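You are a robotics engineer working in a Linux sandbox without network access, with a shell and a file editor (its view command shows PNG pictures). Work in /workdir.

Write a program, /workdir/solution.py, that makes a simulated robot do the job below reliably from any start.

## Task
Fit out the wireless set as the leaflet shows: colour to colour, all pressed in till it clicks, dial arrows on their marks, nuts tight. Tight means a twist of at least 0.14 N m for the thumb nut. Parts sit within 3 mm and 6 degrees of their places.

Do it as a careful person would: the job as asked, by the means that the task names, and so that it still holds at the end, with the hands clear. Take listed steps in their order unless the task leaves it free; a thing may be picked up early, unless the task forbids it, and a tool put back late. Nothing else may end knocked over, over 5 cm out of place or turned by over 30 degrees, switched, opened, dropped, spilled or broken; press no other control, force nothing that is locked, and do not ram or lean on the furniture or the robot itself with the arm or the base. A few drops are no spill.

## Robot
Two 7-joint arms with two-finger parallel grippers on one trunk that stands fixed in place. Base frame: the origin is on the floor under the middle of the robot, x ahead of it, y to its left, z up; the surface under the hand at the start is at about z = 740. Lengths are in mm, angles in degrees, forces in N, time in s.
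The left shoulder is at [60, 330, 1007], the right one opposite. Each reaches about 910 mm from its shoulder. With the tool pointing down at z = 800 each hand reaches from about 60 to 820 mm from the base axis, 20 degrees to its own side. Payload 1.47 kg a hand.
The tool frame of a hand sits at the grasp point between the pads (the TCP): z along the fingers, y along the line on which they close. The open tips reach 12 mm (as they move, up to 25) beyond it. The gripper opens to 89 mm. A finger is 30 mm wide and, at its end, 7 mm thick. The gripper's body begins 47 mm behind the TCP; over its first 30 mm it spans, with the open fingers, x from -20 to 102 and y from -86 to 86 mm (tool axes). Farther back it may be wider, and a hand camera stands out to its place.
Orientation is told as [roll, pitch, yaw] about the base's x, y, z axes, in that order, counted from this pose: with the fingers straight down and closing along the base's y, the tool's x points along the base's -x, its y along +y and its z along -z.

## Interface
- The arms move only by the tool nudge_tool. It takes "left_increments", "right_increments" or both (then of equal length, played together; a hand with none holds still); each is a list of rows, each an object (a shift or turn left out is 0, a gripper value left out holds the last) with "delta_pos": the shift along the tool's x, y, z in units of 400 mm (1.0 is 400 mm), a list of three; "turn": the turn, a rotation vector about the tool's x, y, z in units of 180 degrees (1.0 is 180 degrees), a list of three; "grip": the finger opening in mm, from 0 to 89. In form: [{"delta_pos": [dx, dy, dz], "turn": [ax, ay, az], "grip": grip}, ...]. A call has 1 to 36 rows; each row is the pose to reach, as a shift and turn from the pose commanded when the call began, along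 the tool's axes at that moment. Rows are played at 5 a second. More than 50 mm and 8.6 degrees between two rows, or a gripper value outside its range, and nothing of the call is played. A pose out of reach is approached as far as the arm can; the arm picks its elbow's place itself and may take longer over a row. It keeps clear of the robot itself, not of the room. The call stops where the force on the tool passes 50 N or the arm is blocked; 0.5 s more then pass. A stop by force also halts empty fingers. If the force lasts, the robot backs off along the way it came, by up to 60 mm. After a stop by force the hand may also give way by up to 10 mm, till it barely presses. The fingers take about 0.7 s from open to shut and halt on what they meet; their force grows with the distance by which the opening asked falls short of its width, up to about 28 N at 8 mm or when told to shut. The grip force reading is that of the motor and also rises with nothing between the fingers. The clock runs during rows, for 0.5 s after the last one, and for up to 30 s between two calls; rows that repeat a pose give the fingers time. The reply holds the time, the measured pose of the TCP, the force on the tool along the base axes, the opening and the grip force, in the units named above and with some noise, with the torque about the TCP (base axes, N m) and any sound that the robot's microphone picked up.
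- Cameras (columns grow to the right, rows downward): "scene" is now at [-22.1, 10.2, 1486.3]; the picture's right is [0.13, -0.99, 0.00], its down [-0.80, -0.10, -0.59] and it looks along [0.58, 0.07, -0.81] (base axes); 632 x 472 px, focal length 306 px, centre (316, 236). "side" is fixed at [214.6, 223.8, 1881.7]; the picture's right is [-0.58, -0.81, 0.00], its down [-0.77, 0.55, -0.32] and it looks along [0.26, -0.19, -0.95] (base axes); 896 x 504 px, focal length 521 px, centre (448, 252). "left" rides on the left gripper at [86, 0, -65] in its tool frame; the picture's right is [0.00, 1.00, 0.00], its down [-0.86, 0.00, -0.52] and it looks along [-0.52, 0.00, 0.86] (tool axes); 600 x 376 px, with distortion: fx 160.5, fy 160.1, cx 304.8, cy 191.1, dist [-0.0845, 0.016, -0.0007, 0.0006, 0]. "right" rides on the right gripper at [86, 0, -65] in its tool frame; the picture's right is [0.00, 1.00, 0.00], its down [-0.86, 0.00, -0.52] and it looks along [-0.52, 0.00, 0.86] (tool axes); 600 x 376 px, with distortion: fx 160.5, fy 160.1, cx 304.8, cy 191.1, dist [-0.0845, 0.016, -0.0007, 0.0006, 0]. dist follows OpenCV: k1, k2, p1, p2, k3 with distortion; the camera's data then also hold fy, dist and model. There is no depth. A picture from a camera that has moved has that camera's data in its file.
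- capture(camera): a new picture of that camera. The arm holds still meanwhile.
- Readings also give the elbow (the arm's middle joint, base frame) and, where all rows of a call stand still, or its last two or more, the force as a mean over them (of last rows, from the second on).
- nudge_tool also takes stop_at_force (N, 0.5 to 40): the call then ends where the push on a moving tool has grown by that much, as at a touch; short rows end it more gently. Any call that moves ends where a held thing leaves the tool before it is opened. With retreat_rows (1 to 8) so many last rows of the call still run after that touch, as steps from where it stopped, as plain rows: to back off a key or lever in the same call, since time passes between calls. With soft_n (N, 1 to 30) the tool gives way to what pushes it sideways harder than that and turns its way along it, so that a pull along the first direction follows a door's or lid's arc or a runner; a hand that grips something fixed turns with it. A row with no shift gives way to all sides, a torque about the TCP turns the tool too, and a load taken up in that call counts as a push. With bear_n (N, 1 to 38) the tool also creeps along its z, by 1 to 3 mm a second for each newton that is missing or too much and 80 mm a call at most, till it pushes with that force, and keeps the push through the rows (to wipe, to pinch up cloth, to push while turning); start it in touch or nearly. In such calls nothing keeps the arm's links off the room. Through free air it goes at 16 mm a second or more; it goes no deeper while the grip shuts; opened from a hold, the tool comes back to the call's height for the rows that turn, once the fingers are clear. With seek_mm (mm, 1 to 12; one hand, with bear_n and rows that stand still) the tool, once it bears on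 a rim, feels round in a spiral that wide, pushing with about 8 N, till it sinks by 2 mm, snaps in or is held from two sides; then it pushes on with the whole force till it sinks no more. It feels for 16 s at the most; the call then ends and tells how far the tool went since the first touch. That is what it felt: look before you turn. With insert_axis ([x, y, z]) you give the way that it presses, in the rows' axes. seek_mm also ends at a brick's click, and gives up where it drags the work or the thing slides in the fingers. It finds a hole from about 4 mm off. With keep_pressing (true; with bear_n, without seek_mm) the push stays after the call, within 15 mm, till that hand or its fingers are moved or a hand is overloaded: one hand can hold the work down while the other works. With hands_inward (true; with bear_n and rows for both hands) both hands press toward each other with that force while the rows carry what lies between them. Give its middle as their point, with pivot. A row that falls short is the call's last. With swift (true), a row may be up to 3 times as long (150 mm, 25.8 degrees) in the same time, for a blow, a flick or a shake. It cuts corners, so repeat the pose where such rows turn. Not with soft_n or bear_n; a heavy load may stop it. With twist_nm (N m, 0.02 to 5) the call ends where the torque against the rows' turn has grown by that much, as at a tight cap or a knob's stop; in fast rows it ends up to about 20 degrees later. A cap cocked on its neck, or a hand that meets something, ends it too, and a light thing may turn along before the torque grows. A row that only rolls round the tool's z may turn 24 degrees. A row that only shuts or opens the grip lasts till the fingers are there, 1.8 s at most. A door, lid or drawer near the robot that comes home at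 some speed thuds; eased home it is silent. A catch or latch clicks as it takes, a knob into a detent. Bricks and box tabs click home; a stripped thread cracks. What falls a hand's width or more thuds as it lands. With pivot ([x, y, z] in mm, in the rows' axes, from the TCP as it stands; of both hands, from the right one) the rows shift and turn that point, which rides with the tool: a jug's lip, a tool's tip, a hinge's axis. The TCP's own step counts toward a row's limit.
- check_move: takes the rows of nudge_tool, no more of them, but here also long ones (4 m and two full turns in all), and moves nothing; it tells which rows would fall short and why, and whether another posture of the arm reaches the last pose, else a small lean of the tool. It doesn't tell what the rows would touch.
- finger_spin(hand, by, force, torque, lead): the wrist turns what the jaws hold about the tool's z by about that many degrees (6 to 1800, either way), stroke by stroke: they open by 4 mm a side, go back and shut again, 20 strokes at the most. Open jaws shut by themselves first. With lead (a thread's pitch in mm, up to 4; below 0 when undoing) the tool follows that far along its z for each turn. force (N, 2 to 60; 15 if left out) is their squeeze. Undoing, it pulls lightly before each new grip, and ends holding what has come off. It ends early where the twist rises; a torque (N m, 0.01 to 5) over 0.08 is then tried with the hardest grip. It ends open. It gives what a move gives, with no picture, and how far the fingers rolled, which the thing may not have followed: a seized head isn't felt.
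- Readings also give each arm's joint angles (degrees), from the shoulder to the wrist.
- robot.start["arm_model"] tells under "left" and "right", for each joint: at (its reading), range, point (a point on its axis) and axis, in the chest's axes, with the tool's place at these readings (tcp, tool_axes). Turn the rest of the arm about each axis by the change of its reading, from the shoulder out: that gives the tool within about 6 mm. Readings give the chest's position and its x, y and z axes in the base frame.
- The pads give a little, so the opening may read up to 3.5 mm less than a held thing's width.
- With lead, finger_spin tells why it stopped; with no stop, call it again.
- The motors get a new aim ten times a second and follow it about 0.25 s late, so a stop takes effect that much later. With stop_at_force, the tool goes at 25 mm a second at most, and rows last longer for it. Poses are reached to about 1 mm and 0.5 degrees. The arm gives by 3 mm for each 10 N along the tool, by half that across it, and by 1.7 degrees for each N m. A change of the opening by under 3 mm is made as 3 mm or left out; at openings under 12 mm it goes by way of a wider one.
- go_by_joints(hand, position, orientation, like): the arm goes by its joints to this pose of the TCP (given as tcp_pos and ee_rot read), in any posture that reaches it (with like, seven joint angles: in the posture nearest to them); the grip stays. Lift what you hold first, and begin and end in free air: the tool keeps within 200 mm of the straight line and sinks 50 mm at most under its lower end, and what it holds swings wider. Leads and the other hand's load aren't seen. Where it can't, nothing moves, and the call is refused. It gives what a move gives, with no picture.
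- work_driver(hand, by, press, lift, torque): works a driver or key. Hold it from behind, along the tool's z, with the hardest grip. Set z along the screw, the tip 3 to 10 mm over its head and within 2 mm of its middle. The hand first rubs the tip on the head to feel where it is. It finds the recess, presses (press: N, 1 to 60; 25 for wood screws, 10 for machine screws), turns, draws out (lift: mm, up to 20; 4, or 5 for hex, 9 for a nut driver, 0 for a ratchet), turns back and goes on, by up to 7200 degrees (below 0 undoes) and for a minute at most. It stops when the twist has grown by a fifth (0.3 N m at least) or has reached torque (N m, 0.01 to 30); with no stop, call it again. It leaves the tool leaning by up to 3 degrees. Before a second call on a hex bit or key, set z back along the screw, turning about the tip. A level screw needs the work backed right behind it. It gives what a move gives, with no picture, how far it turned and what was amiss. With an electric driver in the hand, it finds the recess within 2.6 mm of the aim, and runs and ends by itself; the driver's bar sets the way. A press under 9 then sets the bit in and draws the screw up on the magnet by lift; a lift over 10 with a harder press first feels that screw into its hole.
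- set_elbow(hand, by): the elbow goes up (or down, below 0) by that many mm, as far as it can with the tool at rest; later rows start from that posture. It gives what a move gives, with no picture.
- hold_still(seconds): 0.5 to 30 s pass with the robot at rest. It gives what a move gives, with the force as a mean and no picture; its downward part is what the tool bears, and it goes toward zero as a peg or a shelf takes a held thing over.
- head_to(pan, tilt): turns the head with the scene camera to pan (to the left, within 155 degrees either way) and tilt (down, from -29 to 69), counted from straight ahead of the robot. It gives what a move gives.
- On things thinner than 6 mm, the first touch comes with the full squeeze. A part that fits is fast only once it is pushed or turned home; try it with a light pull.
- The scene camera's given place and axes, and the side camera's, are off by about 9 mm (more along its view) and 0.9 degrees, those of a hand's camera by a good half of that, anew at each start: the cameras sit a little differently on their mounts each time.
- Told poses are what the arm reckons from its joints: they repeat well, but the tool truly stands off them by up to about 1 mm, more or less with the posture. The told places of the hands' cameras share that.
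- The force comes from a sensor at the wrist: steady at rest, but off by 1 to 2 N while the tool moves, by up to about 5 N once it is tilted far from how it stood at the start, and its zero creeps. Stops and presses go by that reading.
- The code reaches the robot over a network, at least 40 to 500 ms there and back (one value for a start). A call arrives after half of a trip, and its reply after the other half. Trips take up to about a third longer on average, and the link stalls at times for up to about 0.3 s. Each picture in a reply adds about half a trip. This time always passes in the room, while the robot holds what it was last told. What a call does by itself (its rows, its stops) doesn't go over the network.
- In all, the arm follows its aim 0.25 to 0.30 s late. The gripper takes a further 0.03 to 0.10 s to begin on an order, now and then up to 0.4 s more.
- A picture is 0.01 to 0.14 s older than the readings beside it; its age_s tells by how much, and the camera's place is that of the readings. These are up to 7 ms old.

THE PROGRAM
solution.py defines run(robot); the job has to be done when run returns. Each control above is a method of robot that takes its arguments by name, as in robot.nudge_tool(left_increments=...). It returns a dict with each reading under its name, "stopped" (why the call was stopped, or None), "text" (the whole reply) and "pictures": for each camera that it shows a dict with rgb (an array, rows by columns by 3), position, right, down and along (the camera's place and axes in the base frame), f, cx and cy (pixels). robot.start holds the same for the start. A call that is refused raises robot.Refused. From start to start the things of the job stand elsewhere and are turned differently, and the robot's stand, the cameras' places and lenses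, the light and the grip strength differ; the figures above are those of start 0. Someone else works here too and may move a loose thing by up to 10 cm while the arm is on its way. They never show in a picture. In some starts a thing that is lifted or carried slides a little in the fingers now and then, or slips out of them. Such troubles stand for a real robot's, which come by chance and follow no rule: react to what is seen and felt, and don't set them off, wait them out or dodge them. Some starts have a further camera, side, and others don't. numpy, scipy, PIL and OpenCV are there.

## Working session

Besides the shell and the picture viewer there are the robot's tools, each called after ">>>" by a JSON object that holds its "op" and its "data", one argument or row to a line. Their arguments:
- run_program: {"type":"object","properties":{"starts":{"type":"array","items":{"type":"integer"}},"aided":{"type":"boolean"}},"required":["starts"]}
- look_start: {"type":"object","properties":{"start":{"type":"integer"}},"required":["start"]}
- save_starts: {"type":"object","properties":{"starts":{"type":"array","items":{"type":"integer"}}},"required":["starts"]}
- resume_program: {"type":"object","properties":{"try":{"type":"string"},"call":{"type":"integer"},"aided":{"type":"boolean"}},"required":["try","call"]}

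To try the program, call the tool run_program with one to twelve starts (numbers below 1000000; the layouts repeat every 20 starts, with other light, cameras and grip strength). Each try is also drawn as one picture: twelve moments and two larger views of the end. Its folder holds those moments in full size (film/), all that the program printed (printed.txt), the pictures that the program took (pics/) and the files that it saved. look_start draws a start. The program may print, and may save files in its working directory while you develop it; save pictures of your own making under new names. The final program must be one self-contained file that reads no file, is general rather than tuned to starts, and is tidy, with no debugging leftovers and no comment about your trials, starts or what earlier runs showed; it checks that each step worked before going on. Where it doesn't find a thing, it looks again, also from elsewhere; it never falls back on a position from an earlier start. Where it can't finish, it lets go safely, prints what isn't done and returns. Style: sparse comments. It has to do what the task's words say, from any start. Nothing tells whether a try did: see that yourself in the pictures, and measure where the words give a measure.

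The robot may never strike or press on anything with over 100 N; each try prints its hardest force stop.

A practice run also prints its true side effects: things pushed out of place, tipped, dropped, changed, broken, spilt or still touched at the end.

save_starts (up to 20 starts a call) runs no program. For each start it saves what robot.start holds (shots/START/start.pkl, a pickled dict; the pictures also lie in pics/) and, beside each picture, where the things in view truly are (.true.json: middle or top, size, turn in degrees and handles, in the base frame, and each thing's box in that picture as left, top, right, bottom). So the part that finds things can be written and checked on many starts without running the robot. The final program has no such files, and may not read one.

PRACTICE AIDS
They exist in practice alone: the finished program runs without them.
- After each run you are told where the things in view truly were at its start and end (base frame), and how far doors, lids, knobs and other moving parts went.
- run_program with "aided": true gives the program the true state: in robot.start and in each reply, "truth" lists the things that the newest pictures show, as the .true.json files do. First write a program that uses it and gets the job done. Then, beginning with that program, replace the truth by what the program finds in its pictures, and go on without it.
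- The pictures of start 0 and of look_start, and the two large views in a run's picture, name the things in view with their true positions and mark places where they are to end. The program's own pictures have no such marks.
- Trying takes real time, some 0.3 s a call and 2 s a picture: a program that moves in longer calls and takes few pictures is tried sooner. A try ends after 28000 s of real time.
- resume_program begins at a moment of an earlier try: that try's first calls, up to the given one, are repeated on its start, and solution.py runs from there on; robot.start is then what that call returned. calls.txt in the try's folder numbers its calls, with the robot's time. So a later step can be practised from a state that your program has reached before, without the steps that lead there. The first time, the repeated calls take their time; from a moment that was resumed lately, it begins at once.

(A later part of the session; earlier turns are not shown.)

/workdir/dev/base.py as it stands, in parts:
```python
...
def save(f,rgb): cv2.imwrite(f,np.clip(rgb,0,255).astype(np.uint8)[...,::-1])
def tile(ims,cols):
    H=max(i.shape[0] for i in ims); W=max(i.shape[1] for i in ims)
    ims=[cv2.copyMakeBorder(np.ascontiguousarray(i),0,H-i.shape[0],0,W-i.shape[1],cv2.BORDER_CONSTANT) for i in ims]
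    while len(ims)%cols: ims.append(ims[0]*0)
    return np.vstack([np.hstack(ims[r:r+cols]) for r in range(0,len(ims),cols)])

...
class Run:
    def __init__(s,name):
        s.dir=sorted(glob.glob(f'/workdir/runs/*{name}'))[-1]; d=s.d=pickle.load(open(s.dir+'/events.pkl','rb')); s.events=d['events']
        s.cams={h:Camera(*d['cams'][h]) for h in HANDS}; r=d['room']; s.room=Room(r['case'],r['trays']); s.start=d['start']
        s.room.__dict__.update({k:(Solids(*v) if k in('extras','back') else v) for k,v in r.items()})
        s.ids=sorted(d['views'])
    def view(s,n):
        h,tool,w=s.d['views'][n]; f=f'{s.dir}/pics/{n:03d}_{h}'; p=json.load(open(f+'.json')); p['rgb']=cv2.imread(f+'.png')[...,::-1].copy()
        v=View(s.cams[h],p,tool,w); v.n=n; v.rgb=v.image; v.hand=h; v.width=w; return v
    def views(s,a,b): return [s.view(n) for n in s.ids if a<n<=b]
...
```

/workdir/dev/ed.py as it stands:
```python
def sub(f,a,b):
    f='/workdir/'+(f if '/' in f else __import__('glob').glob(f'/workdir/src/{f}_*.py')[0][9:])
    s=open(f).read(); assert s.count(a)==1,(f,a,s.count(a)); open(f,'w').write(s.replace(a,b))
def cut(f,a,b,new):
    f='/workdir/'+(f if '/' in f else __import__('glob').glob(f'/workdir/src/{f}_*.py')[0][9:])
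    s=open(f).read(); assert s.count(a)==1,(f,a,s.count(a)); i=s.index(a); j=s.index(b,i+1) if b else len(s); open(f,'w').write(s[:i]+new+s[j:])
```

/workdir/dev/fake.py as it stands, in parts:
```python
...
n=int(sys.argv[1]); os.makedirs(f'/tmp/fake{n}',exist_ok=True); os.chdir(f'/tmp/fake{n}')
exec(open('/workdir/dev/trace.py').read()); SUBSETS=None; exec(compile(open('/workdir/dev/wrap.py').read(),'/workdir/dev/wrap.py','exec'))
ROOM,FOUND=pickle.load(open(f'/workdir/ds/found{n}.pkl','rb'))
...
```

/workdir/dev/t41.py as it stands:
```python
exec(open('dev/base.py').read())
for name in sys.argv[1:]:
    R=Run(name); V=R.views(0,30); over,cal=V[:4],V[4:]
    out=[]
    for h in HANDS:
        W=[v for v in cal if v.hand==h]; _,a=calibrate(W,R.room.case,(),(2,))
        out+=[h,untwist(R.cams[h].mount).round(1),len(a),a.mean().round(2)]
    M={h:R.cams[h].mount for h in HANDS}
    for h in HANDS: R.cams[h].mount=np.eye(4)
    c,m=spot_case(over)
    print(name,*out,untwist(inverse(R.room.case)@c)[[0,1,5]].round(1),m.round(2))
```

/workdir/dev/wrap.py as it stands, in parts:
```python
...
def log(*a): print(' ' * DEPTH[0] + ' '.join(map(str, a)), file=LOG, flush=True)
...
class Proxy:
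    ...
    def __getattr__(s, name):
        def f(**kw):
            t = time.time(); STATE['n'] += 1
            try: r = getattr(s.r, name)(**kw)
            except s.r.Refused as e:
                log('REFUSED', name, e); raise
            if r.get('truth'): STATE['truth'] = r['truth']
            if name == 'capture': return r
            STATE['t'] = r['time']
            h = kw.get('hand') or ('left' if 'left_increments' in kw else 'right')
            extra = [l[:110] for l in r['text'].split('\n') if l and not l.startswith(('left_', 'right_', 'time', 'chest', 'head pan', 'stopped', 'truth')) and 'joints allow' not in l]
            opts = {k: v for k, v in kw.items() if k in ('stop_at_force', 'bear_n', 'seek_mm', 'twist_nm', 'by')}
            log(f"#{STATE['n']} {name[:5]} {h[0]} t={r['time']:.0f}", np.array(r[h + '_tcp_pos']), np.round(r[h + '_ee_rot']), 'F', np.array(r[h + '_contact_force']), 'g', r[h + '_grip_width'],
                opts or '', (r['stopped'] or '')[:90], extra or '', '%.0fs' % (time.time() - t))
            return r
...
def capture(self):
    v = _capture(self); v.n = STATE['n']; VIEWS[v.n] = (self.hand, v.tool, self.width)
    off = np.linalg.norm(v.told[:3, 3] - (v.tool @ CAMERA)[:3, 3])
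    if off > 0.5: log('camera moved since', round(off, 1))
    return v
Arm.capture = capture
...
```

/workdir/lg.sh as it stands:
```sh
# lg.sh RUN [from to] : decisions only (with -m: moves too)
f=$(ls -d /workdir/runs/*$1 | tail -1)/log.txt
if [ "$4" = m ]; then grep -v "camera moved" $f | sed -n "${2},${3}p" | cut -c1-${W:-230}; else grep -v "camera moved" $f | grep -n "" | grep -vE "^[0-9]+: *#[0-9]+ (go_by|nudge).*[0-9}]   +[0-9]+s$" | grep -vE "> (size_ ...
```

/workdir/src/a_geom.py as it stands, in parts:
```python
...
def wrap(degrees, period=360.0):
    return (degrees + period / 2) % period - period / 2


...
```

```bash
cd /workdir; python - <<'E'
exec(open('dev/ed.py').read())
sub('dev/base.py',"s.ids=sorted(d['views'])","s.ids=sorted(d['views']); s.files=sorted((f[:-4] for f in glob.glob(s.dir+'/pics/*.png') if '/000_' not in f),key=lambda f:int(f.split('/')[-1].split('_')[0]))")
sub('dev/base.py',"f=f'{s.dir}/pics/{n:03d}_{h}';","f=s.files[s.ids.index(n)]; assert f.endswith(h);")
sub('dev/wrap.py',"    if off > 0.5: log('camera moved since', round(off, 1))\n","")
E
python dev/t41.py 201 203 204 205 208 209 211 215 216
```

```text
201 left [-2.7  2.9  2.4 -0.6 -0.1 -0.4] 2317 0.9 right [ 1.8 -3.2 -1.1 -0.1 -0.2  0.3] 1858 0.93 [5.6 1.4 0.3] 0.33
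203 left [  0.2  -0.8 -18.    0.1  -0.4  -0.1] 2311 0.89 right [ 1.1 -3.9  6.1  0.2  0.4  0.4] 1157 0.9 [-4.1 -4.3  0.5] 0.29
204 left [-0.9 -2.4  1.1 -0.   0.  -0.3] 2325 0.89 right [ 4.   2.2  1.1 -0.2  0.2 -0.1] 1536 0.92 [ 2.8  2.9 -0.2] 0.28
205 left [ 0.9 -0.7  4.6 -0.2 -0.   0.2] 2361 0.87 right [-5.5  3.2  1.9  0.1  0.2 -0.7] 1118 0.9 [ 6.6  1.2 -0.2] 0.25
208 left [-1.  -3.1  5.2  0.2 -0.1  0.4] 2236 0.84 right [-2.4 -2.1 -0.   0.5  0.3  0.3] 1861 0.82 [ 7.4 -3.2 -0.4] 0.32
209 left [ 8.7  1.4 -3.2  0.5 -0.   0.2] 2286 0.88 right [ 0.9 -1.5  7.3 -0.1  0.5  0.6] 1964 0.86 [-4.9  0.4  1.8] 0.26
211 left [ 4.5 -0.7  8.1 -0.3  0.1  0.1] 2244 0.86 right [-3.  -3.7 10.9  0.6  0.3 -0.2] 1193 0.9 [-3.7  4.8 -0.2] 0.32
215 left [-4.  -2.4  4.4  0.1  0.3  0. ] 2309 0.91 right [ 5.   1.5  4.5 -0.6 -0.1  0.1] 1414 0.92 [ 1.   2.9 -0.2] 0.37
216 left [-3.7  3.2 -3.9  0.3 -0.3  0.7] 2242 0.86 right [-0.8 -0.4  3.2  0.1 -0.2 -0. ] 1399 0.8 [ 8.3 -5.  -0.3] 0.32
```

```bash
cd /workdir; cat > dev/t42.py <<'E'
exec(open('dev/base.py').read())
for name in sys.argv[1:]:
    R=Run(name); r=R.room
    print(name,[(t[:3,3].round().tolist(),round(np.degrees(np.arctan2(t[1,0],t[0,0])))) for t in r.trays],round(r.near),round(r.far),round(r.right),round(r.left))
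    if len(sys.argv)==2:
        V=R.views(0,9); save('v/a.png',tile([v.rgb for v in V]+[v.rgb for v in R.views(30,70)[1::2][3:11]],3))
E
python dev/t42.py 201 203 204 205 208 209 211 215 216; python dev/t42.py 208
```

```text
201 [([516.0, 460.0, 756.0], 0), ([513.0, -201.0, 756.0], 0)] 299 676 -380 730
203 [([614.0, 509.0, 756.0], 0), ([614.0, -150.0, 756.0], 0)] 401 774 -328 779
204 [([564.0, 461.0, 756.0], 0), ([569.0, -194.0, 756.0], 2)] 352 732 -379 731
205 [([614.0, 461.0, 756.0], 0), ([624.0, -195.0, 756.0], 4)] 401 791 -377 730
208 [([566.0, 361.0, 756.0], 0), ([-17.0, -656.0, 756.0], 13)] -445 726 -797 487
209 [([565.0, 360.0, 756.0], 0), ([562.0, -297.0, 756.0], -1)] 350 726 -479 628
211 [([612.0, 520.0, 756.0], 1), ([605.0, -182.0, 756.0], -11)] 401 780 -329 781
215 [([564.0, 511.0, 756.0], 0), ([571.0, -139.0, 756.0], -2)] 350 734 -329 781
216 [([563.0, 410.0, 756.0], 0), ([585.0, -264.0, 756.0], 2)] 350 748 -431 679
208 [([566.0, 361.0, 756.0], 0), ([-17.0, -656.0, 756.0], 13)] -445 726 -797 487
```

View /workdir/v/a.png

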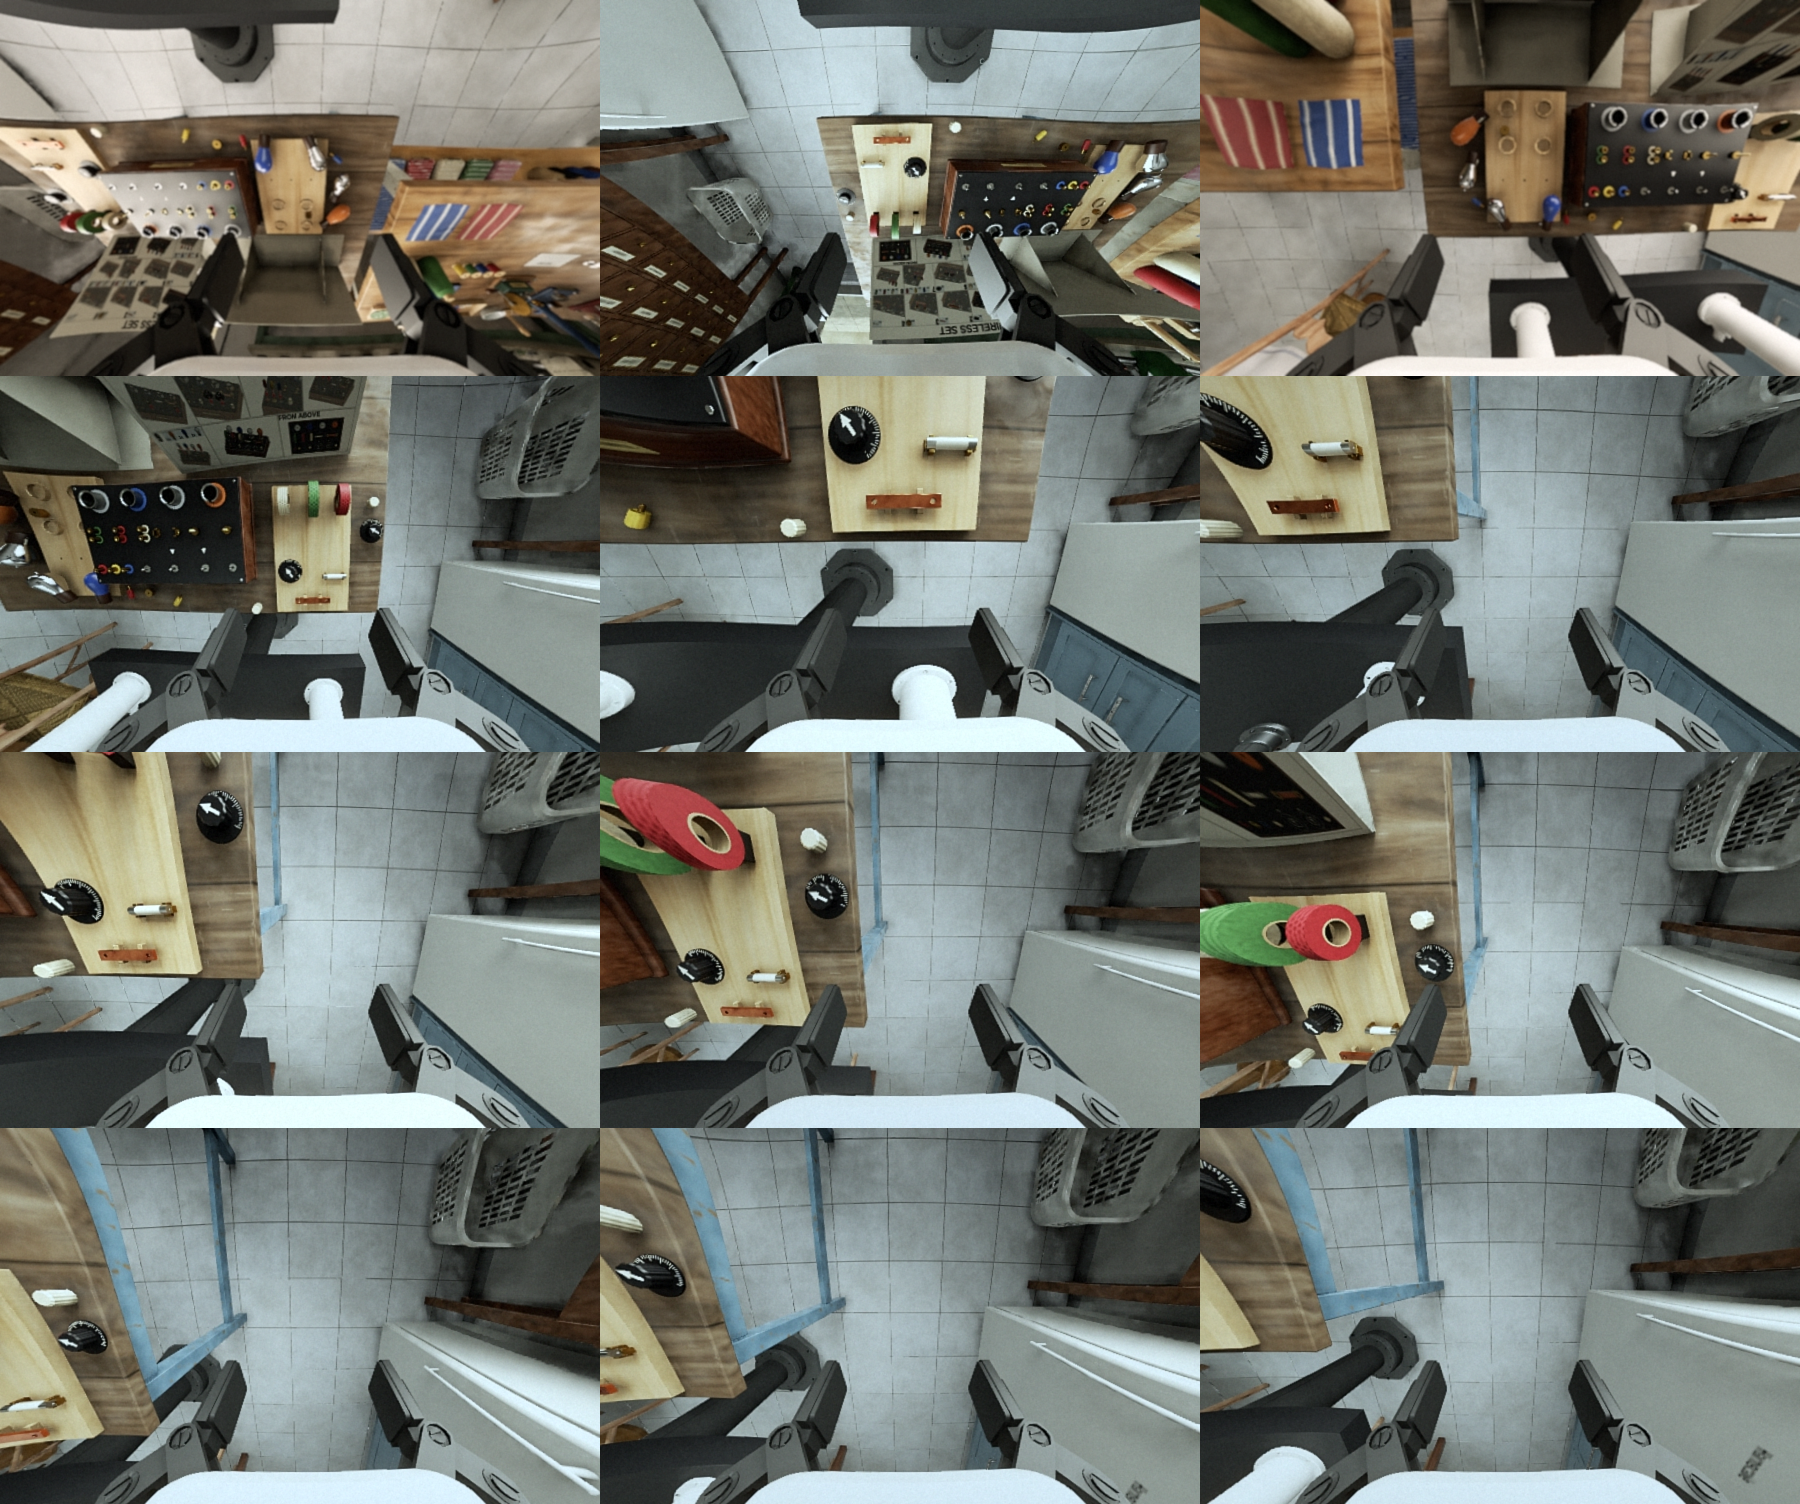

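```bash
cd /workdir; W=200 bash lg.sh 216 38 130 m
```

```text
 < find  [<link [ 459.  -267.5  766.4] z[  0   0 100] x92 s=0.80 | T-off [-0.  -0.5 -0.4] yaw=-88.0 tilt=0> <nut [456.  542.1 747.5] z[  0   0 100] x0 s=0.72 | T-off [ 1.   0.9 -0.5] yaw=-137.0 tilt=1
< survey  cpu 26.8
> advance seat cartridge
 > inspect <cartridge [ 525.3 -320.7  766.1] z[ -4 100   0] x-177 s=0.62 | T-off [-1.3 -0.3 -0.1] yaw=-88.0 tilt=4>
  #71 go_by l t=106 [ 330.   440.1 1130.1] [ -0.   0. 180.] F [-0.1  0.4  0.4] g 88.8    16s
  #72 go_by r t=108 [ 505.7 -321.5  830.4] [   0.   11. -180.] F [ 0.2  0.8 -0.1] g 88.8    3s
  #74 go_by r t=112 [ 515.  -302.2  829.9] [  0. -24. -60.] F [0.5 0.8 0.1] g 88.8    3s
  #76 go_by r t=115 [ 506.7 -330.9  829.8] [  0. -24.  30.] F [ 0.3  1.2 -0.6] g 88.8    2s
  > size_up <cartridge [ 525.3 -320.7  766.1] z[ -4 100   0] x-177 s=0.62 | T-off [-1.3 -0.3 -0.1] yaw=-88.0 tilt=4> [v73 v75 v77]
  < size_up True <cartridge [ 524.9 -321.8  767.6] z[   4 -100    1] x-66 s=0.57 | T-off [-0.9  0.8 -1.6] yaw=-88.0 tilt=4> cpu 0.2
 < inspect True <cartridge [ 524.9 -321.8  767.6] z[   4 -100    1] x-66 s=0.57 | T-off [-0.9  0.8 -1.6] yaw=-88.0 tilt=4> cpu 0.6
 > route <cartridge [ 524.9 -321.8  767.6] z[   4 -100    1] x-66 s=0.57 | T-off [-0.9  0.8 -1.6] yaw=-88.0 tilt=4> seat cartridge True
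 < route move 1.0 ['grip right w12 [-15.9   0.   -0. ] z[100   0   0] x-2'] -> [600.1  55.3 831. ] z[ -1 100   0] x-180 SEAT cpu 0.4
 > close_on <cartridge [ 524.9 -321.8  767.6] z[   4 -100    1] x-66 s=0.57 | T-off [-0.9  0.8 -1.6] yaw=-88.0 tilt=4> grip right w12 [-15.9   0.   -0. ] z[100   0   0] x-2
  #78 go_by r t=119 [ 525.5 -320.9  829.2] [ -0.  -0. -88.] F [ 0.3  0.3 -0.6] g 88.8    4s
  #80 nudge r t=121 [ 524.2 -322.   806.2] [ -0.  -0. -88.] F [ 0.2  0.4 -0.1] g 32.0    4s
  #81 nudge r t=123 [ 524.8 -321.4  783.7] [  0.  -0. -88.] F [-0.2  0.6  0. ] g 32.0 {'stop_at_force': 7}   2s
  #82 nudge r t=125 [ 524.6 -321.4  783.8] [ -0.  -0. -88.] F [-0.8  0.5  0.2] g 12.0    3s
 < close_on  <cartridge [ 524.9 -321.8  767.6] z[   4 -100    1] x-66 s=0.57 | T-off [ 0.1  0.8 -1.6] yaw=-88.0 tilt=4> cpu 0.1
 #83 nudge r t=126 [ 524.9 -321.6  795.7] [  0.  -0. -88.] F [-0.1  0.5 -0.6] g 12.0    3s
 #84 nudge r t=128 [ 524.9 -321.6  840.7] [  0.  -0. -88.] F [ 0.3  0.4 -0.9] g 12.0    2s
 > insert right <cartridge [ 524.9 -321.7  824.8] z[   4 -100    1] x-71 s=0.57 | T-off [ 0.1  0.7 -1.8] yaw=-88.0 tilt=4> seat cartridge [600.1  55.3 831. ] z[ -1 100   0] x-180
  #85 go_by r t=131 [ 430.  -360.4 1080.6] [  0.  -0. 135.] F [ 0.2  0.4 -0.2] g 11.6    5s
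  #86 go_by r t=134 [600.5  56.  887.8] [ 0.  0. 90.] F [ 0.   0.3 -0.6] g 11.6    4s
  #87 nudge r t=135 [600.1  55.3 872.2] [ 0.  0. 90.] F [ 0.2  0.2 -0.3] g 11.6    3s
  > study_hold right <cartridge [600.1  55.2 856.3] z[ -1 100   0] x-121 s=0.57 | T-off [-0.1 -0.2 -2.3] yaw=90.0 tilt=4> False
  < study_hold v88 right <cartridge [600.1  54.5 855.9] z[ -1 100   0] x150 s=0.57 | T-off [-0.1  0.5 -0.9] yaw=90.0 tilt=4> cpu 0.0
  > follow_case v88
  < follow_case [595.6  79.9   0. ] z[  0   0 100] x-90 cpu 0.0
  #89 nudge r t=137 [601.   55.3 864.7] [ 0.  0. 90.] F [ 0.2  0.4 -0.1] g 11.6    3s
  #90 nudge r t=146 [599.1  55.3 848. ] [-1.  3. 89.] F [0.3 0.4 0.1] g 11.6 {'bear_n': 30, 'seek_mm': 3} stopped in row 3 (right hand): it sank and bears again, or is held from two sides; the com ['t
 < insert False right <cartridge [599.3  53.7 831.8] z[  2 100  -5] x-79 s=0.57 | T-off [-0.3  0.3 -0.8] yaw=89.0 tilt=8> cpu 0.2
 > let_go right <cartridge [599.3  53.7 831.8] z[  2 100  -5] x-79 s=0.57 | T-off [-0.3  0.3 -0.8] yaw=89.0 tilt=8>
  #91 nudge r t=147 [599.1  55.4 847.9] [-1.  3. 89.] F [ 0.1  0.4 -0.2] g 26.4    2s
  #92 nudge r t=149 [599.1  66.4 895.3] [-1.  3. 89.] F [ 0.   0.4 -0.5] g 26.4    2s
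 < let_go  right cpu 0.0
 > press_home <cartridge [599.3  53.7 831.8] z[  2 100  -5] x-79 s=0.57 | T-off [-0.3  0.3 -0.8] yaw=89.0 tilt=10>
  #93 nudge r t=151 [599.4  66.2 896.4] [-1.  3. 89.] F [ 0.2  0.4 -0.2] g 0.0    1s
  #94 go_by r t=153 [599.6  53.5 898.4] [ -0.   0. 165.] F [ 0.1  0.6 -0.2] g 0.0    3s
  #95 nudge r t=155 [599.4  53.8 871. ] [ -0.   0. 165.] F [ 0.2  0.4 -0.2] g 0.0    1s
  #96 nudge r t=161 [603.   53.7 861.5] [ -1.   1. 165.] F [-6.  -6.3 27.1] g 0.0 {'stop_at_force': 38}   10s
  #97 nudge r t=162 [595.7  54.4 875.1] [  0.  -1. 165.] F [ 0.   0.3 -0.3] g 0.0    3s
 < press_home False <cartridge [599.3  53.7 831.8] z[  2 100  -5] x-79 s=0.57 | T-off [-0.3  0.3 -0.8] yaw=88.0 tilt=11> cpu 0.0
 > sits <cartridge [599.3  53.7 831.8] z[  2 100  -5] x-79 s=0.57 | T-off [-0.3  0.3 -0.8] yaw=88.0 tilt=11> seat cartridge
  #98 nudge r t=164 [596.   53.8 875.3] [  1.  -1. 165.] F [ 0.1  0.5 -0.4] g 88.8    1s
  #99 go_by r t=165 [619.5  55.5 875.4] [  0.   8. 180.] F [ 0.6  0.8 -0.4] g 88.8    1s
  #101 go_by r t=169 [598.2  56.1 898.3] [  0.  -7. -30.] F [ 0.4  0.6 -0.3] g 88.8    3s
 < sits True <cartridge [599.9  54.3 832.3] z[  -3 -100    2] x-90 s=0.68 | T-off [-0.9 -0.3 -1.3] yaw=88.0 tilt=11> cpu 0.2
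< advance  cpu 1.5
> advance seat knob
 > inspect <knob [ 422.6 -113.7  751.3] z[  0   0 100] x0 s=0.77 | T-off [-0.6  0.7 -0.3] yaw=68.0 tilt=0>
  #103 go_by r t=172 [ 513.8  -54.8 1007.8] [  0.  -7. -30.] F [ 0.3  0.7 -0.3] g 88.8    2s
  #104 go_by r t=174 [424.2  11.5 932.3] [-14.   8.  14.] F [0.4 0.2 0. ] g 88.8    2s
  #105 go_by r t=176 [ 430.5    0.6 1080.4] [ 0.  0. 45.] F [ 0.4  0.6 -0.4] g 88.8    3s
  #106 go_by r t=179 [ 446.9 -112.9  803.9] [ 0. 11. -0.] F [ 0.4  0.  -0.3] g 88.8    2s
  #108 go_by r t=183 [ 429.5   -0.2 1079.8] [ 0. -0. 45.] F [ 0.2  0.5 -0.5] g 88.8    3s
  #109 go_by r t=187 [ 475.6 -101.3  917.9] [   0.   -7. -150.] F [ 0.4  0.5 -0.4] g 88.8    3s
  #110 go_by r t=189 [ 418.2 -116.2  808.8] [   0.   -7. -150.] F [ 0.4  0.1 -0.4] g 88.8    2s
  #112 go_by r t=191 [ 417.8 -116.4  859.3] [   0.   -7. -150.] F [ 0.3  0.3 -0.3] g 88.8    1s
  #113 go_by r t=192 [ 386.1 -170.4  808. ] [  0. -24. 155.] F [ 0.6 -0.3 -0.5] g 88.8    1s
  > size_up <knob [ 422.6 -113.7  751.3] z[  0   0 100] x0 s=0.77 | T-off [-0.6  0.7 -0.3] yaw=68.0 tilt=0> [v107 v111 v114]
  < size_up True <knob [ 422.7 -113.5  752.2] z[  4 -11  99] x0 s=0.72 | T-off [-0.7  0.5 -1.2] yaw=68.0 tilt=0> cpu 0.1
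 < inspect True <knob [ 422.7 -113.5  752.2] z[  4 -11  99] x0 s=0.72 | T-off [-0.7  0.5 -1.2] yaw=68.0 tilt=0> cpu 1.1
 > route <knob [ 422.7 -113.5  752.2] z[  4 -11  99] x0 s=0.72 | T-off [-0.7  0.5 -1.2] yaw=68.0 tilt=0> seat knob True
 < route move 0.4 ['grip left w24 [ 0.  -0.  18.5] z[   0    0 -100] x169'] -> [519.7 124.8 832.5] z[  0   0 100] x57 SEAT cpu 0.7
 #115 go_by r t=195 [ 330.2 -440.3 1130.2] [ -0.   0. 150.] F [ 0.1  0.6 -0.6] g 88.8    2s
 > close_on <knob [ 422.7 -113.5  752.2] z[  4 -11  99] x0 s=0.72 | T-off [-0.7  0.5 -1.2] yaw=68.0 tilt=0> grip left w24 [ 0.  -0.  18.5] z[   0    0 -100] x169
  #116 go_by l t=198 [ 504.6  217.  1043.6] [ 3. -2. 85.] F [-0.5  0.1  0.6] g 88.8    2s
  #117 go_by l t=201 [ 425.4 -120.3  865.3] [  6.   4. -11.] F [0.  0.3 0. ] g 88.8    3s
  #118 go_by l t=202 [ 425.3 -120.2  815.4] [  6.   3. -11.] F [-0.6  0.4  0.1] g 88.8    1s
  #120 nudge l t=204 [ 424.4 -116.4  793.6] [  6.   3. -11.] F [-0.2  0.2  0.8] g 44.4    2s
  #121 nudge l t=206 [ 423.7 -114.5  771.1] [  6.   3. -11.] F [-0.3 -0.1  0.7] g 44.4 {'stop_at_force': 7}   2s
  #122 nudge l t=208 [ 423.7 -114.3  771.4] [  6.   3. -11.] F [ 0.4 -0.3  2.1] g 24.4    3s
 < close_on  <knob [ 422.7 -113.5  752.2] z[  4 -11  99] x0 s=0.72 | T-off [-0.7  1.5 -0.2] yaw=68.0 tilt=2> cpu 0.1
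 #123 nudge l t=210 [ 422.9 -114.4  782.3] [  6.   3. -11.] F [-0.5  0.2  0.2] g 24.4    3s
 #124 nudge l t=211 [ 423.  -113.5  826.8] [  6.   3. -11.] F [-0.4  0.   0. ] g 24.4    2s
 > insert left <knob [ 422.3 -111.5  808.4] z[  4 -11  99] x0 s=0.72 | T-off [-0.3  0.5 -1.4] yaw=68.0 tilt=2> seat knob [519.7 124.8 832.5] z[  0   0 100] x57
  #125 go_by l t=212 [438.6 -54.7 936.8] [  6.   3. -11.] F [-0.4  0.1  0.7] g 24.4    2s
  #126 go_by l t=215 [519.6 124.2 890.8] [ 0.  0. 45.] F [-0.3  0.1  0.5] g 24.4    3s
  #127 nudge l t=216 [519.9 124.1 875.8] [ 0.  0. 45.] F [-0.3  0.1  0.3] g 24.4    2s
  > study_hold left <knob [519.9 124.1 857.3] z[  0   0 100] x57 s=0.72 | T-off [ 0.1 -1.1 -1.3] yaw=125.0 tilt=5> False
  < study_hold v128 left <knob [519.9 124.1 857. ] z[  2   2 100] x57 s=0.72 | T-off [ 0.1 -1.1 -1. ] yaw=125.0 tilt=5> cpu 0.0
  > follow_case v128
  < follow_case [595.2  81.7   0. ] z[  0   0 100] x-90 cpu 0.0
  #129 nudge l t=218 [519.5 125.1 867.3] [-0. -2. 45.] F [-0.2  0.   0.6] g 24.4    2s
  #130 nudge l t=228 [519.7 126.2 850.4] [-1. -1. 45.] F [-0.4 -0.3  0.9] g 24.0 {'bear_n': 30, 'seek_mm': 3} stopped in row 3 (left hand): it sank and bears again, or is held from two sides; the comm
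 < insert True left <knob [520.3 126.1 831.6] z[ -1   3 100] x57 s=0.72 | T-off [-0.3 -1.1  0.4] yaw=127.0 tilt=0> cpu 0.2
 > let_go left <knob [520.3 126.1 831.6] z[ -1   3 100] x57 s=0.72 | T-off [-0.3 -1.1  0.4] yaw=127.0 tilt=0>
  #131 nudge l t=229 [519.7 126.2 850.3] [-2. -1. 45.] F [-0.3  0.1  0.6] g 37.6    2s
  #132 nudge l t=231 [517.2 126.3 899.6] [-2. -1. 45.] F [-0.7  0.3  0.5] g 38.0    2s
 < let_go  left cpu 0.0
 > sits <knob [520.3 126.1 831.6] z[ -1   3 100] x57 s=0.72 | T-off [-0.3 -1.1  0.4] yaw=127.0 tilt=0> seat knob
  #133 nudge l t=233 [517.5 126.5 900.4] [-2. -1. 45.] F [-0.5  0.2  0.6] g 88.4    1s
```

```bash
cd /workdir; python - <<'E'
exec(open('dev/ed.py').read())
sub('dev/wrap.py',"(r['stopped'] or '')[:90]","(r['stopped'] or '').replace('stopped in row','row').replace('; the commanded pose is now the measured one','').replace(' hand)',')')[:70]")
E
cat > lg.sh <<'E'
# lg.sh RUN [from to] [m] : decisions only (with m: moves too)
f=$(ls -d /workdir/runs/*$1 | tail -1)/log.txt
c() { sed -E "s/stopped in row [0-9]+ \((left|right) hand\): //; s/it sank and bears again, or is held from two sides; the com/SANK/; s/the (left|right) tool went since the first touch://; s/\[ +/[/g; s/([0-9.]) +/\1 /g; s/stop_at_force/saf/; s/'//g; s/ cpu [0-9.]+//"; }
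if [ "$4" = m ]; then grep -v "camera moved" $f | grep -n "" | sed -n "${2},${3}p" | c | cut -c1-${W:-230}; else grep -v "camera moved" $f | grep -n "" | grep -vE "^[0-9]+: *#[0-9]+ (go_by|nudge).*[0-9}]   +[0-9]+s$" | grep -vE "> (size_up|follow_case|best_spin|let_go|study_hold|route|find|sweep|close_on|insert|sits|press_home|recover|survey)|< (let_go|advance|sweep|inspect|recover|survey|find)" | awk -F: -v a=${2:-1} -v b=${3:-99999} '$1>=a && $1<=b' | c | cut -c1-${W:-230}; fi
E
bash lg.sh 205; bash lg.sh 209
```

```text
1:BEGIN 8 11:33:46 /workdir/runs/009_start205
41:> advance seat blue plug
42: > inspect <blue plug [457. 294.6 746.8] z[-74 -67 2] x145 s=0.70 | T-off [1. -0.6 0.2] yaw=124.0 tilt=89>
52:  < size_up True <blue plug [457.7 294.2 746.9] z[-76 -65 2] x-142 s=0.72 | T-off [0.3 -0.2 0.1] yaw=124.0 tilt=89>
55: < route move 7.8 [grip left w14 [-21.5 -0. -15. ] z[100 0 0] x56, grip right w14 [0. -0.9 30.5] z[0 50 -87] x90] -> [569.4 225.4 839.4] z[0 0 100] x-45 SEAT
64: < close_on  <blue plug [457.7 294.2 746.9] z[-76 -65 2] x-142 s=0.72 | T-off [0.3 0.8 0.1] yaw=126.0 tilt=89>
67: > hand_over left <blue plug [457.3 294.4 803.9] z[-76 -65 2] x-147 s=0.72 | T-off [0.7 0.6 0.1] yaw=126.0 tilt=89> grip right w14 [0. -0.9 30.5] z[0 50 -87] x90
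75:  < study_hold v92 left <blue plug [457. 294.1 804.1] z[-76 -65 3] x-144 s=0.72 | T-off [0. -0.1 -0.1] yaw=126.0 tilt=89>
80:   REFUSED go_by_joints it found no way there; nothing moved
83:  < study_hold v102 left <blue plug [501.3 119.3 952.7] z[-22 -86 47] x-142 s=0.72 | T-off [0.7 0.7 -0.7] yaw=56.0 tilt=63>
89:  < close_on 
95: < hand_over  left
100:  < study_hold v118 right <blue plug [569.1 225.5 862.4] z[1 1 100] x-60 s=0.72 | T-off [-0.1 -0.5 -0.4] yaw=130.0 tilt=1>
102:  < follow_case [645.4 130.9 0. ] z[0 0 100] x-90
104:  #120 nudge r t=166 [568.7 224.9 869.1] [0. 31. -150.] F [0.7 -0.7 -0.1] g 13.6 {bear_n: 30, seek_mm: 3} SANK [ [-0.2, 0.3, -6.3], heard: snap] 8s
105: < insert True right <blue plug [570.1 225.6 838.6] z[-1 0 100] x-60 s=0.72 | T-off [-0.1 -0.6 -0.6] yaw=131.0 tilt=0>
116: < sits True <blue plug [569.8 225. 839.3] z[0 1 100] x-90 s=0.65 | T-off [0.2 -0. -1.3] yaw=131.0 tilt=0>
118:> advance seat cartridge
119: > inspect <cartridge [566.8 -253.7 765.6] z[8 -100 0] x-175 s=0.68 | T-off [-0.8 -1.3 0.4] yaw=-86.0 tilt=4>
126:  < size_up True <cartridge [567.6 -254.1 766.8] z[9 -100 2] x-83 s=0.60 | T-off [-1.6 -0.9 -0.8] yaw=-86.0 tilt=4>
129: < route move 4.7 [grip right w12 [-17.9 0. 9. ] z[97 0 -26] x-0] -> [649.8 105.7 831. ] z[0 -100 0] x0 SEAT
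137: ! close_on TROUBLE the cartridge was not caught
138:! advance TROUBLE the cartridge was not caught
141:> advance seat cartridge
142: > inspect <cartridge [567.6 -254.1 766.8] z[9 -100 2] x-83 s=0.60 | T-off [-0.6 -0.9 -0.8] yaw=-86.0 tilt=4>
148:  < size_up True <cartridge [568.9 -255.5 768.1] z[2 -100 -8] x93 s=0.61 | T-off [-1.9 0.5 -2.1] yaw=-86.0 tilt=4>
151: < route move 4.1 [grip right w12 [-17.9 -0. -9. ] z[97 0 26] x0] -> [649.8 105.7 831. ] z[0 100 0] x0 SEAT
157: < close_on  <cartridge [568.9 -255.5 768.1] z[2 -100 -8] x93 s=0.61 | T-off [-0.9 1.5 -2.1] yaw=-87.0 tilt=4>
165:  < study_hold v162 right <cartridge [649.7 105.1 856.7] z[-1 100 0] x-20 s=0.61 | T-off [0.3 -1.1 -1.7] yaw=90.0 tilt=6>
167:  < follow_case [644.7 130.7 0. ] z[0 0 100] x-90
169:  #164 nudge r t=233 [649.7 101.3 849.4] [0. -15. 90.] F [-2.8 -2.1 2.8] g 12.0 {bear_n: 30, seek_mm: 3} SANK [ [-0.5, 4.3, -7.3]] 12s
170: < insert False right <cartridge [649.7 110. 831. ] z[0 100 1] x66 s=0.61 | T-off [0.3 -2. -1. ] yaw=90.0 tilt=6>
181:  #172 nudge l t=253 [651.3 110.2 858.1] [0. 1. -180.] F [-13.6 6. 29.7] g 0.0 {saf: 38}  [heard: snap] 8s
183: < press_home True <cartridge [649.7 110. 831. ] z[0 100 1] x66 s=0.61 | T-off [0.3 -2. -3. ] yaw=90.0 tilt=4>
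189: < sits False <cartridge [649.4 107.4 829. ] z[1 -100 0] x90 s=0.73 | T-off [0.6 0.6 -1. ] yaw=90.0 tilt=4>
191:> advance seat dial
192: > inspect <dial [473.9 -11.4 751.3] z[0 0 100] x169 s=0.66 | T-off [0.1 -0.6 -0.3] yaw=169.0 tilt=0>
202:  < size_up True <dial [474.5 -11.8 751.3] z[0 0 100] x169 s=0.60 | T-off [-0.5 -0.2 -0.3] yaw=169.0 tilt=0>
204:  < best_spin [[474.5 -11.8 751.3] z[0 0 100] x169 0.58]
207: < route move 0.3 [grip left w34 [-0. 0. 17.7] z[0 0 -100] x16] -> [569.8 105.4 832.5] z[0 0 100] x-90 SEAT
217: < close_on  <dial [474.5 -11.8 751.3] z[0 0 100] x169 s=0.60 | T-off [-0.5 0.8 0.7] yaw=169.0 tilt=0>
225:  < study_hold v205 left <dial [569.7 106.3 858.4] z[0 0 100] x-90 s=0.60 | T-off [0.3 -0.3 -1.4] yaw=-90.0 tilt=0>
227:  < follow_case [644.4 130.6 0. ] z[0 0 100] x-90
229:  #207 nudge l t=311 [570.2 104.6 849.5] [-0. 0. 106.] F [-0.3 0. 0.8] g 34.4 {bear_n: 30, seek_mm: 3} SANKm [ [-0.3, 0.2, -1.3], heard: snap] 18s
230: < insert True left <dial [570.2 105.3 832.4] z[-1 0 100] x-90 s=0.60 | T-off [-0.2 -0.3 -0.4] yaw=-90.0 tilt=0>
240: < sits True <dial [569.6 105.7 832.6] z[0 -2 100] x-90 s=0.51 | T-off [0.4 -0.7 -0.6] yaw=-90.0 tilt=0>
243:END 11:41:44 rss 561 t 322.7
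1:BEGIN 2 11:32:35 /workdir/runs/009_start209
39:> advance seat red plug
40: > inspect <red plug [363.3 285.7 746.9] z[79 -61 2] x-44 s=0.67 | T-off [-0.3 0.3 0.1] yaw=-134.0 tilt=89>
47:  < size_up True <red plug [363.8 284.8 746.9] z[78 -63 2] x-102 s=0.66 | T-off [-0.8 1.2 0.1] yaw=-134.0 tilt=89>
50: < route move 7.8 [grip left w14 [-21.5 -0.7 -15. ] z[100 3 0] x63, grip right w14 [0. -0.9 30.5] z[-2 50 -87] x92] -> [507.6 202.4 839.4] z[0 0 100] x-34 SEAT
56: < close_on  <red plug [363.8 284.8 746.9] z[78 -63 2] x-102 s=0.66 | T-off [-0.8 1.2 0.1] yaw=-135.0 tilt=89>
59: > hand_over left <red plug [363.6 285.8 804.4] z[78 -63 2] x-103 s=0.66 | T-off [-0.6 1.2 -0.4] yaw=-135.0 tilt=89> grip right w14 [0. -0.9 30.5] z[-2 50 -87] x92
61:  < study_hold v85 left <red plug [364. 285.6 803.7] z[78 -62 4] x-76 s=0.66 | T-off [-0. 0.4 0.3] yaw=-134.0 tilt=89>
64:  < study_hold v87 left <red plug [454.4 64.9 934.9] z[80 -40 44] x-29 s=0.66 | T-off [-0.4 1.1 0.1] yaw=178.0 tilt=65>
70:  < close_on  <red plug [454.4 64.9 934.9] z[80 -40 44] x-29 s=0.66 | T-off [-0.4 1.1 -0.9] yaw=178.0 tilt=65>
76: < hand_over  left
82:  < study_hold v99 right <red plug [507.6 202.1 862. ] z[0 2 100] x-4 s=0.66 | T-off [0.4 -0.1 -1. ] yaw=-172.0 tilt=2>
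84:  < follow_case [576.8 35.3 0. ] z[0 0 100] x-92
86:  #101 nudge r t=162 [506.8 200.7 868.9] [1. 32. -92.] F [2.1 0.1 0.1] g 13.6 {bear_n: 30, seek_mm: 3} SANK [ [-0.7, -0.4, -5.7], heard: snap] 11s
87: < insert True right <red plug [507.1 202.5 838.4] z[-1 -2 100] x-4 s=0.66 | T-off [-0.1 0.5 -0.4] yaw=-172.0 tilt=0>
98: < sits True <red plug [507.2 202. 838.3] z[0 0 100] x-92 s=0.64 | T-off [-0.2 1. -0.3] yaw=-172.0 tilt=0>
100:> advance seat yellow plug
101: > inspect <yellow plug [578.8 509.8 746.9] z[-82 57 2] x119 s=0.72 | T-off [0.2 0.2 0.1] yaw=48.0 tilt=89>
108:  < size_up True <yellow plug [578.3 509.9 746.9] z[-81 58 2] x136 s=0.68 | T-off [0.7 0.1 0.1] yaw=48.0 tilt=89>
111: < route move 7.6 [grip left w14 [-21.5 -0.1 -15. ] z[100 0 0] x43, grip right w14 [0. 0. 29.] z[0 0 -100] x-150] -> [506.5 167.4 839.4] z[0 0 100] x-152 SEAT
117: < close_on  <yellow plug [578.3 509.9 746.9] z[-81 58 2] x136 s=0.68 | T-off [0.7 0.1 0.1] yaw=46.0 tilt=89>
120: > hand_over left <yellow plug [577.6 509.6 803.4] z[-81 59 2] x141 s=0.68 | T-off [0.4 -0.6 -1.4] yaw=46.0 tilt=89> grip right w14 [0. 0. 29.] z[0 0 -100] x-150
122:  < study_hold v126 left <yellow plug [577.9 509.3 803.5] z[-81 59 2] x142 s=0.68 | T-off [1.1 0.7 -0.5] yaw=46.0 tilt=89>
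126:  < study_hold v129 left <yellow plug [498.5 -2.6 957.7] z[-11 -26 96] x-62 s=0.68 | T-off [2.5 -0.4 -5.7] yaw=131.0 tilt=26>
132:  < close_on  <yellow plug [498.5 -2.6 957.7] z[-11 -26 96] x-62 s=0.68 | T-off [3.5 0.6 -5.7] yaw=131.0 tilt=26>
139: < hand_over  left
145:  < study_hold v141
147:  < follow_case [576.9 35.6 0. ] z[0 0 100] x-92
149:  #144 nudge r t=239 [506.4 167.2 877. ] [-0. -2. -77.] F [0.6 0.2 0.7] g 13.6 {bear_n: 30, seek_mm: 3} SANK [ [-0.1, -1.1, -7.1]] 9s
152:  < study_hold v146 right <yellow plug [506.5 167.7 861.7] z[0 0 100] x-107 s=0.68 | T-off [1.5 -1.7 -3.7] yaw=87.0 tilt=11>
154:  < follow_case [577. 35.7 0. ] z[0 0 100] x-92
156:  #148 nudge r t=249 [506.5 169. 874.3] [-0. -1. -77.] F [0. 0.1 1.3] g 13.6 {bear_n: 30, seek_mm: 4} SANK [ [-0.2, 0.9, -7.3]] 12s
157: < insert False right <yellow plug [506.4 168.6 845.3] z[0 1 100] x-107 s=0.68 | T-off [0.6 -2.6 -1.3] yaw=91.0 tilt=8>
168: < press_home False <yellow plug [506.4 168.6 845.3] z[0 1 100] x-107 s=0.68 | T-off [-0.4 -1.6 -3.3] yaw=92.0 tilt=4>
175: < sits False <yellow plug [506.3 165.9 842.4] z[-1 -4 100] x-92 s=0.62 | T-off [-0.3 1.1 -0.4] yaw=92.0 tilt=4>
178:END 11:39:59 rss 561 t 280.4
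```

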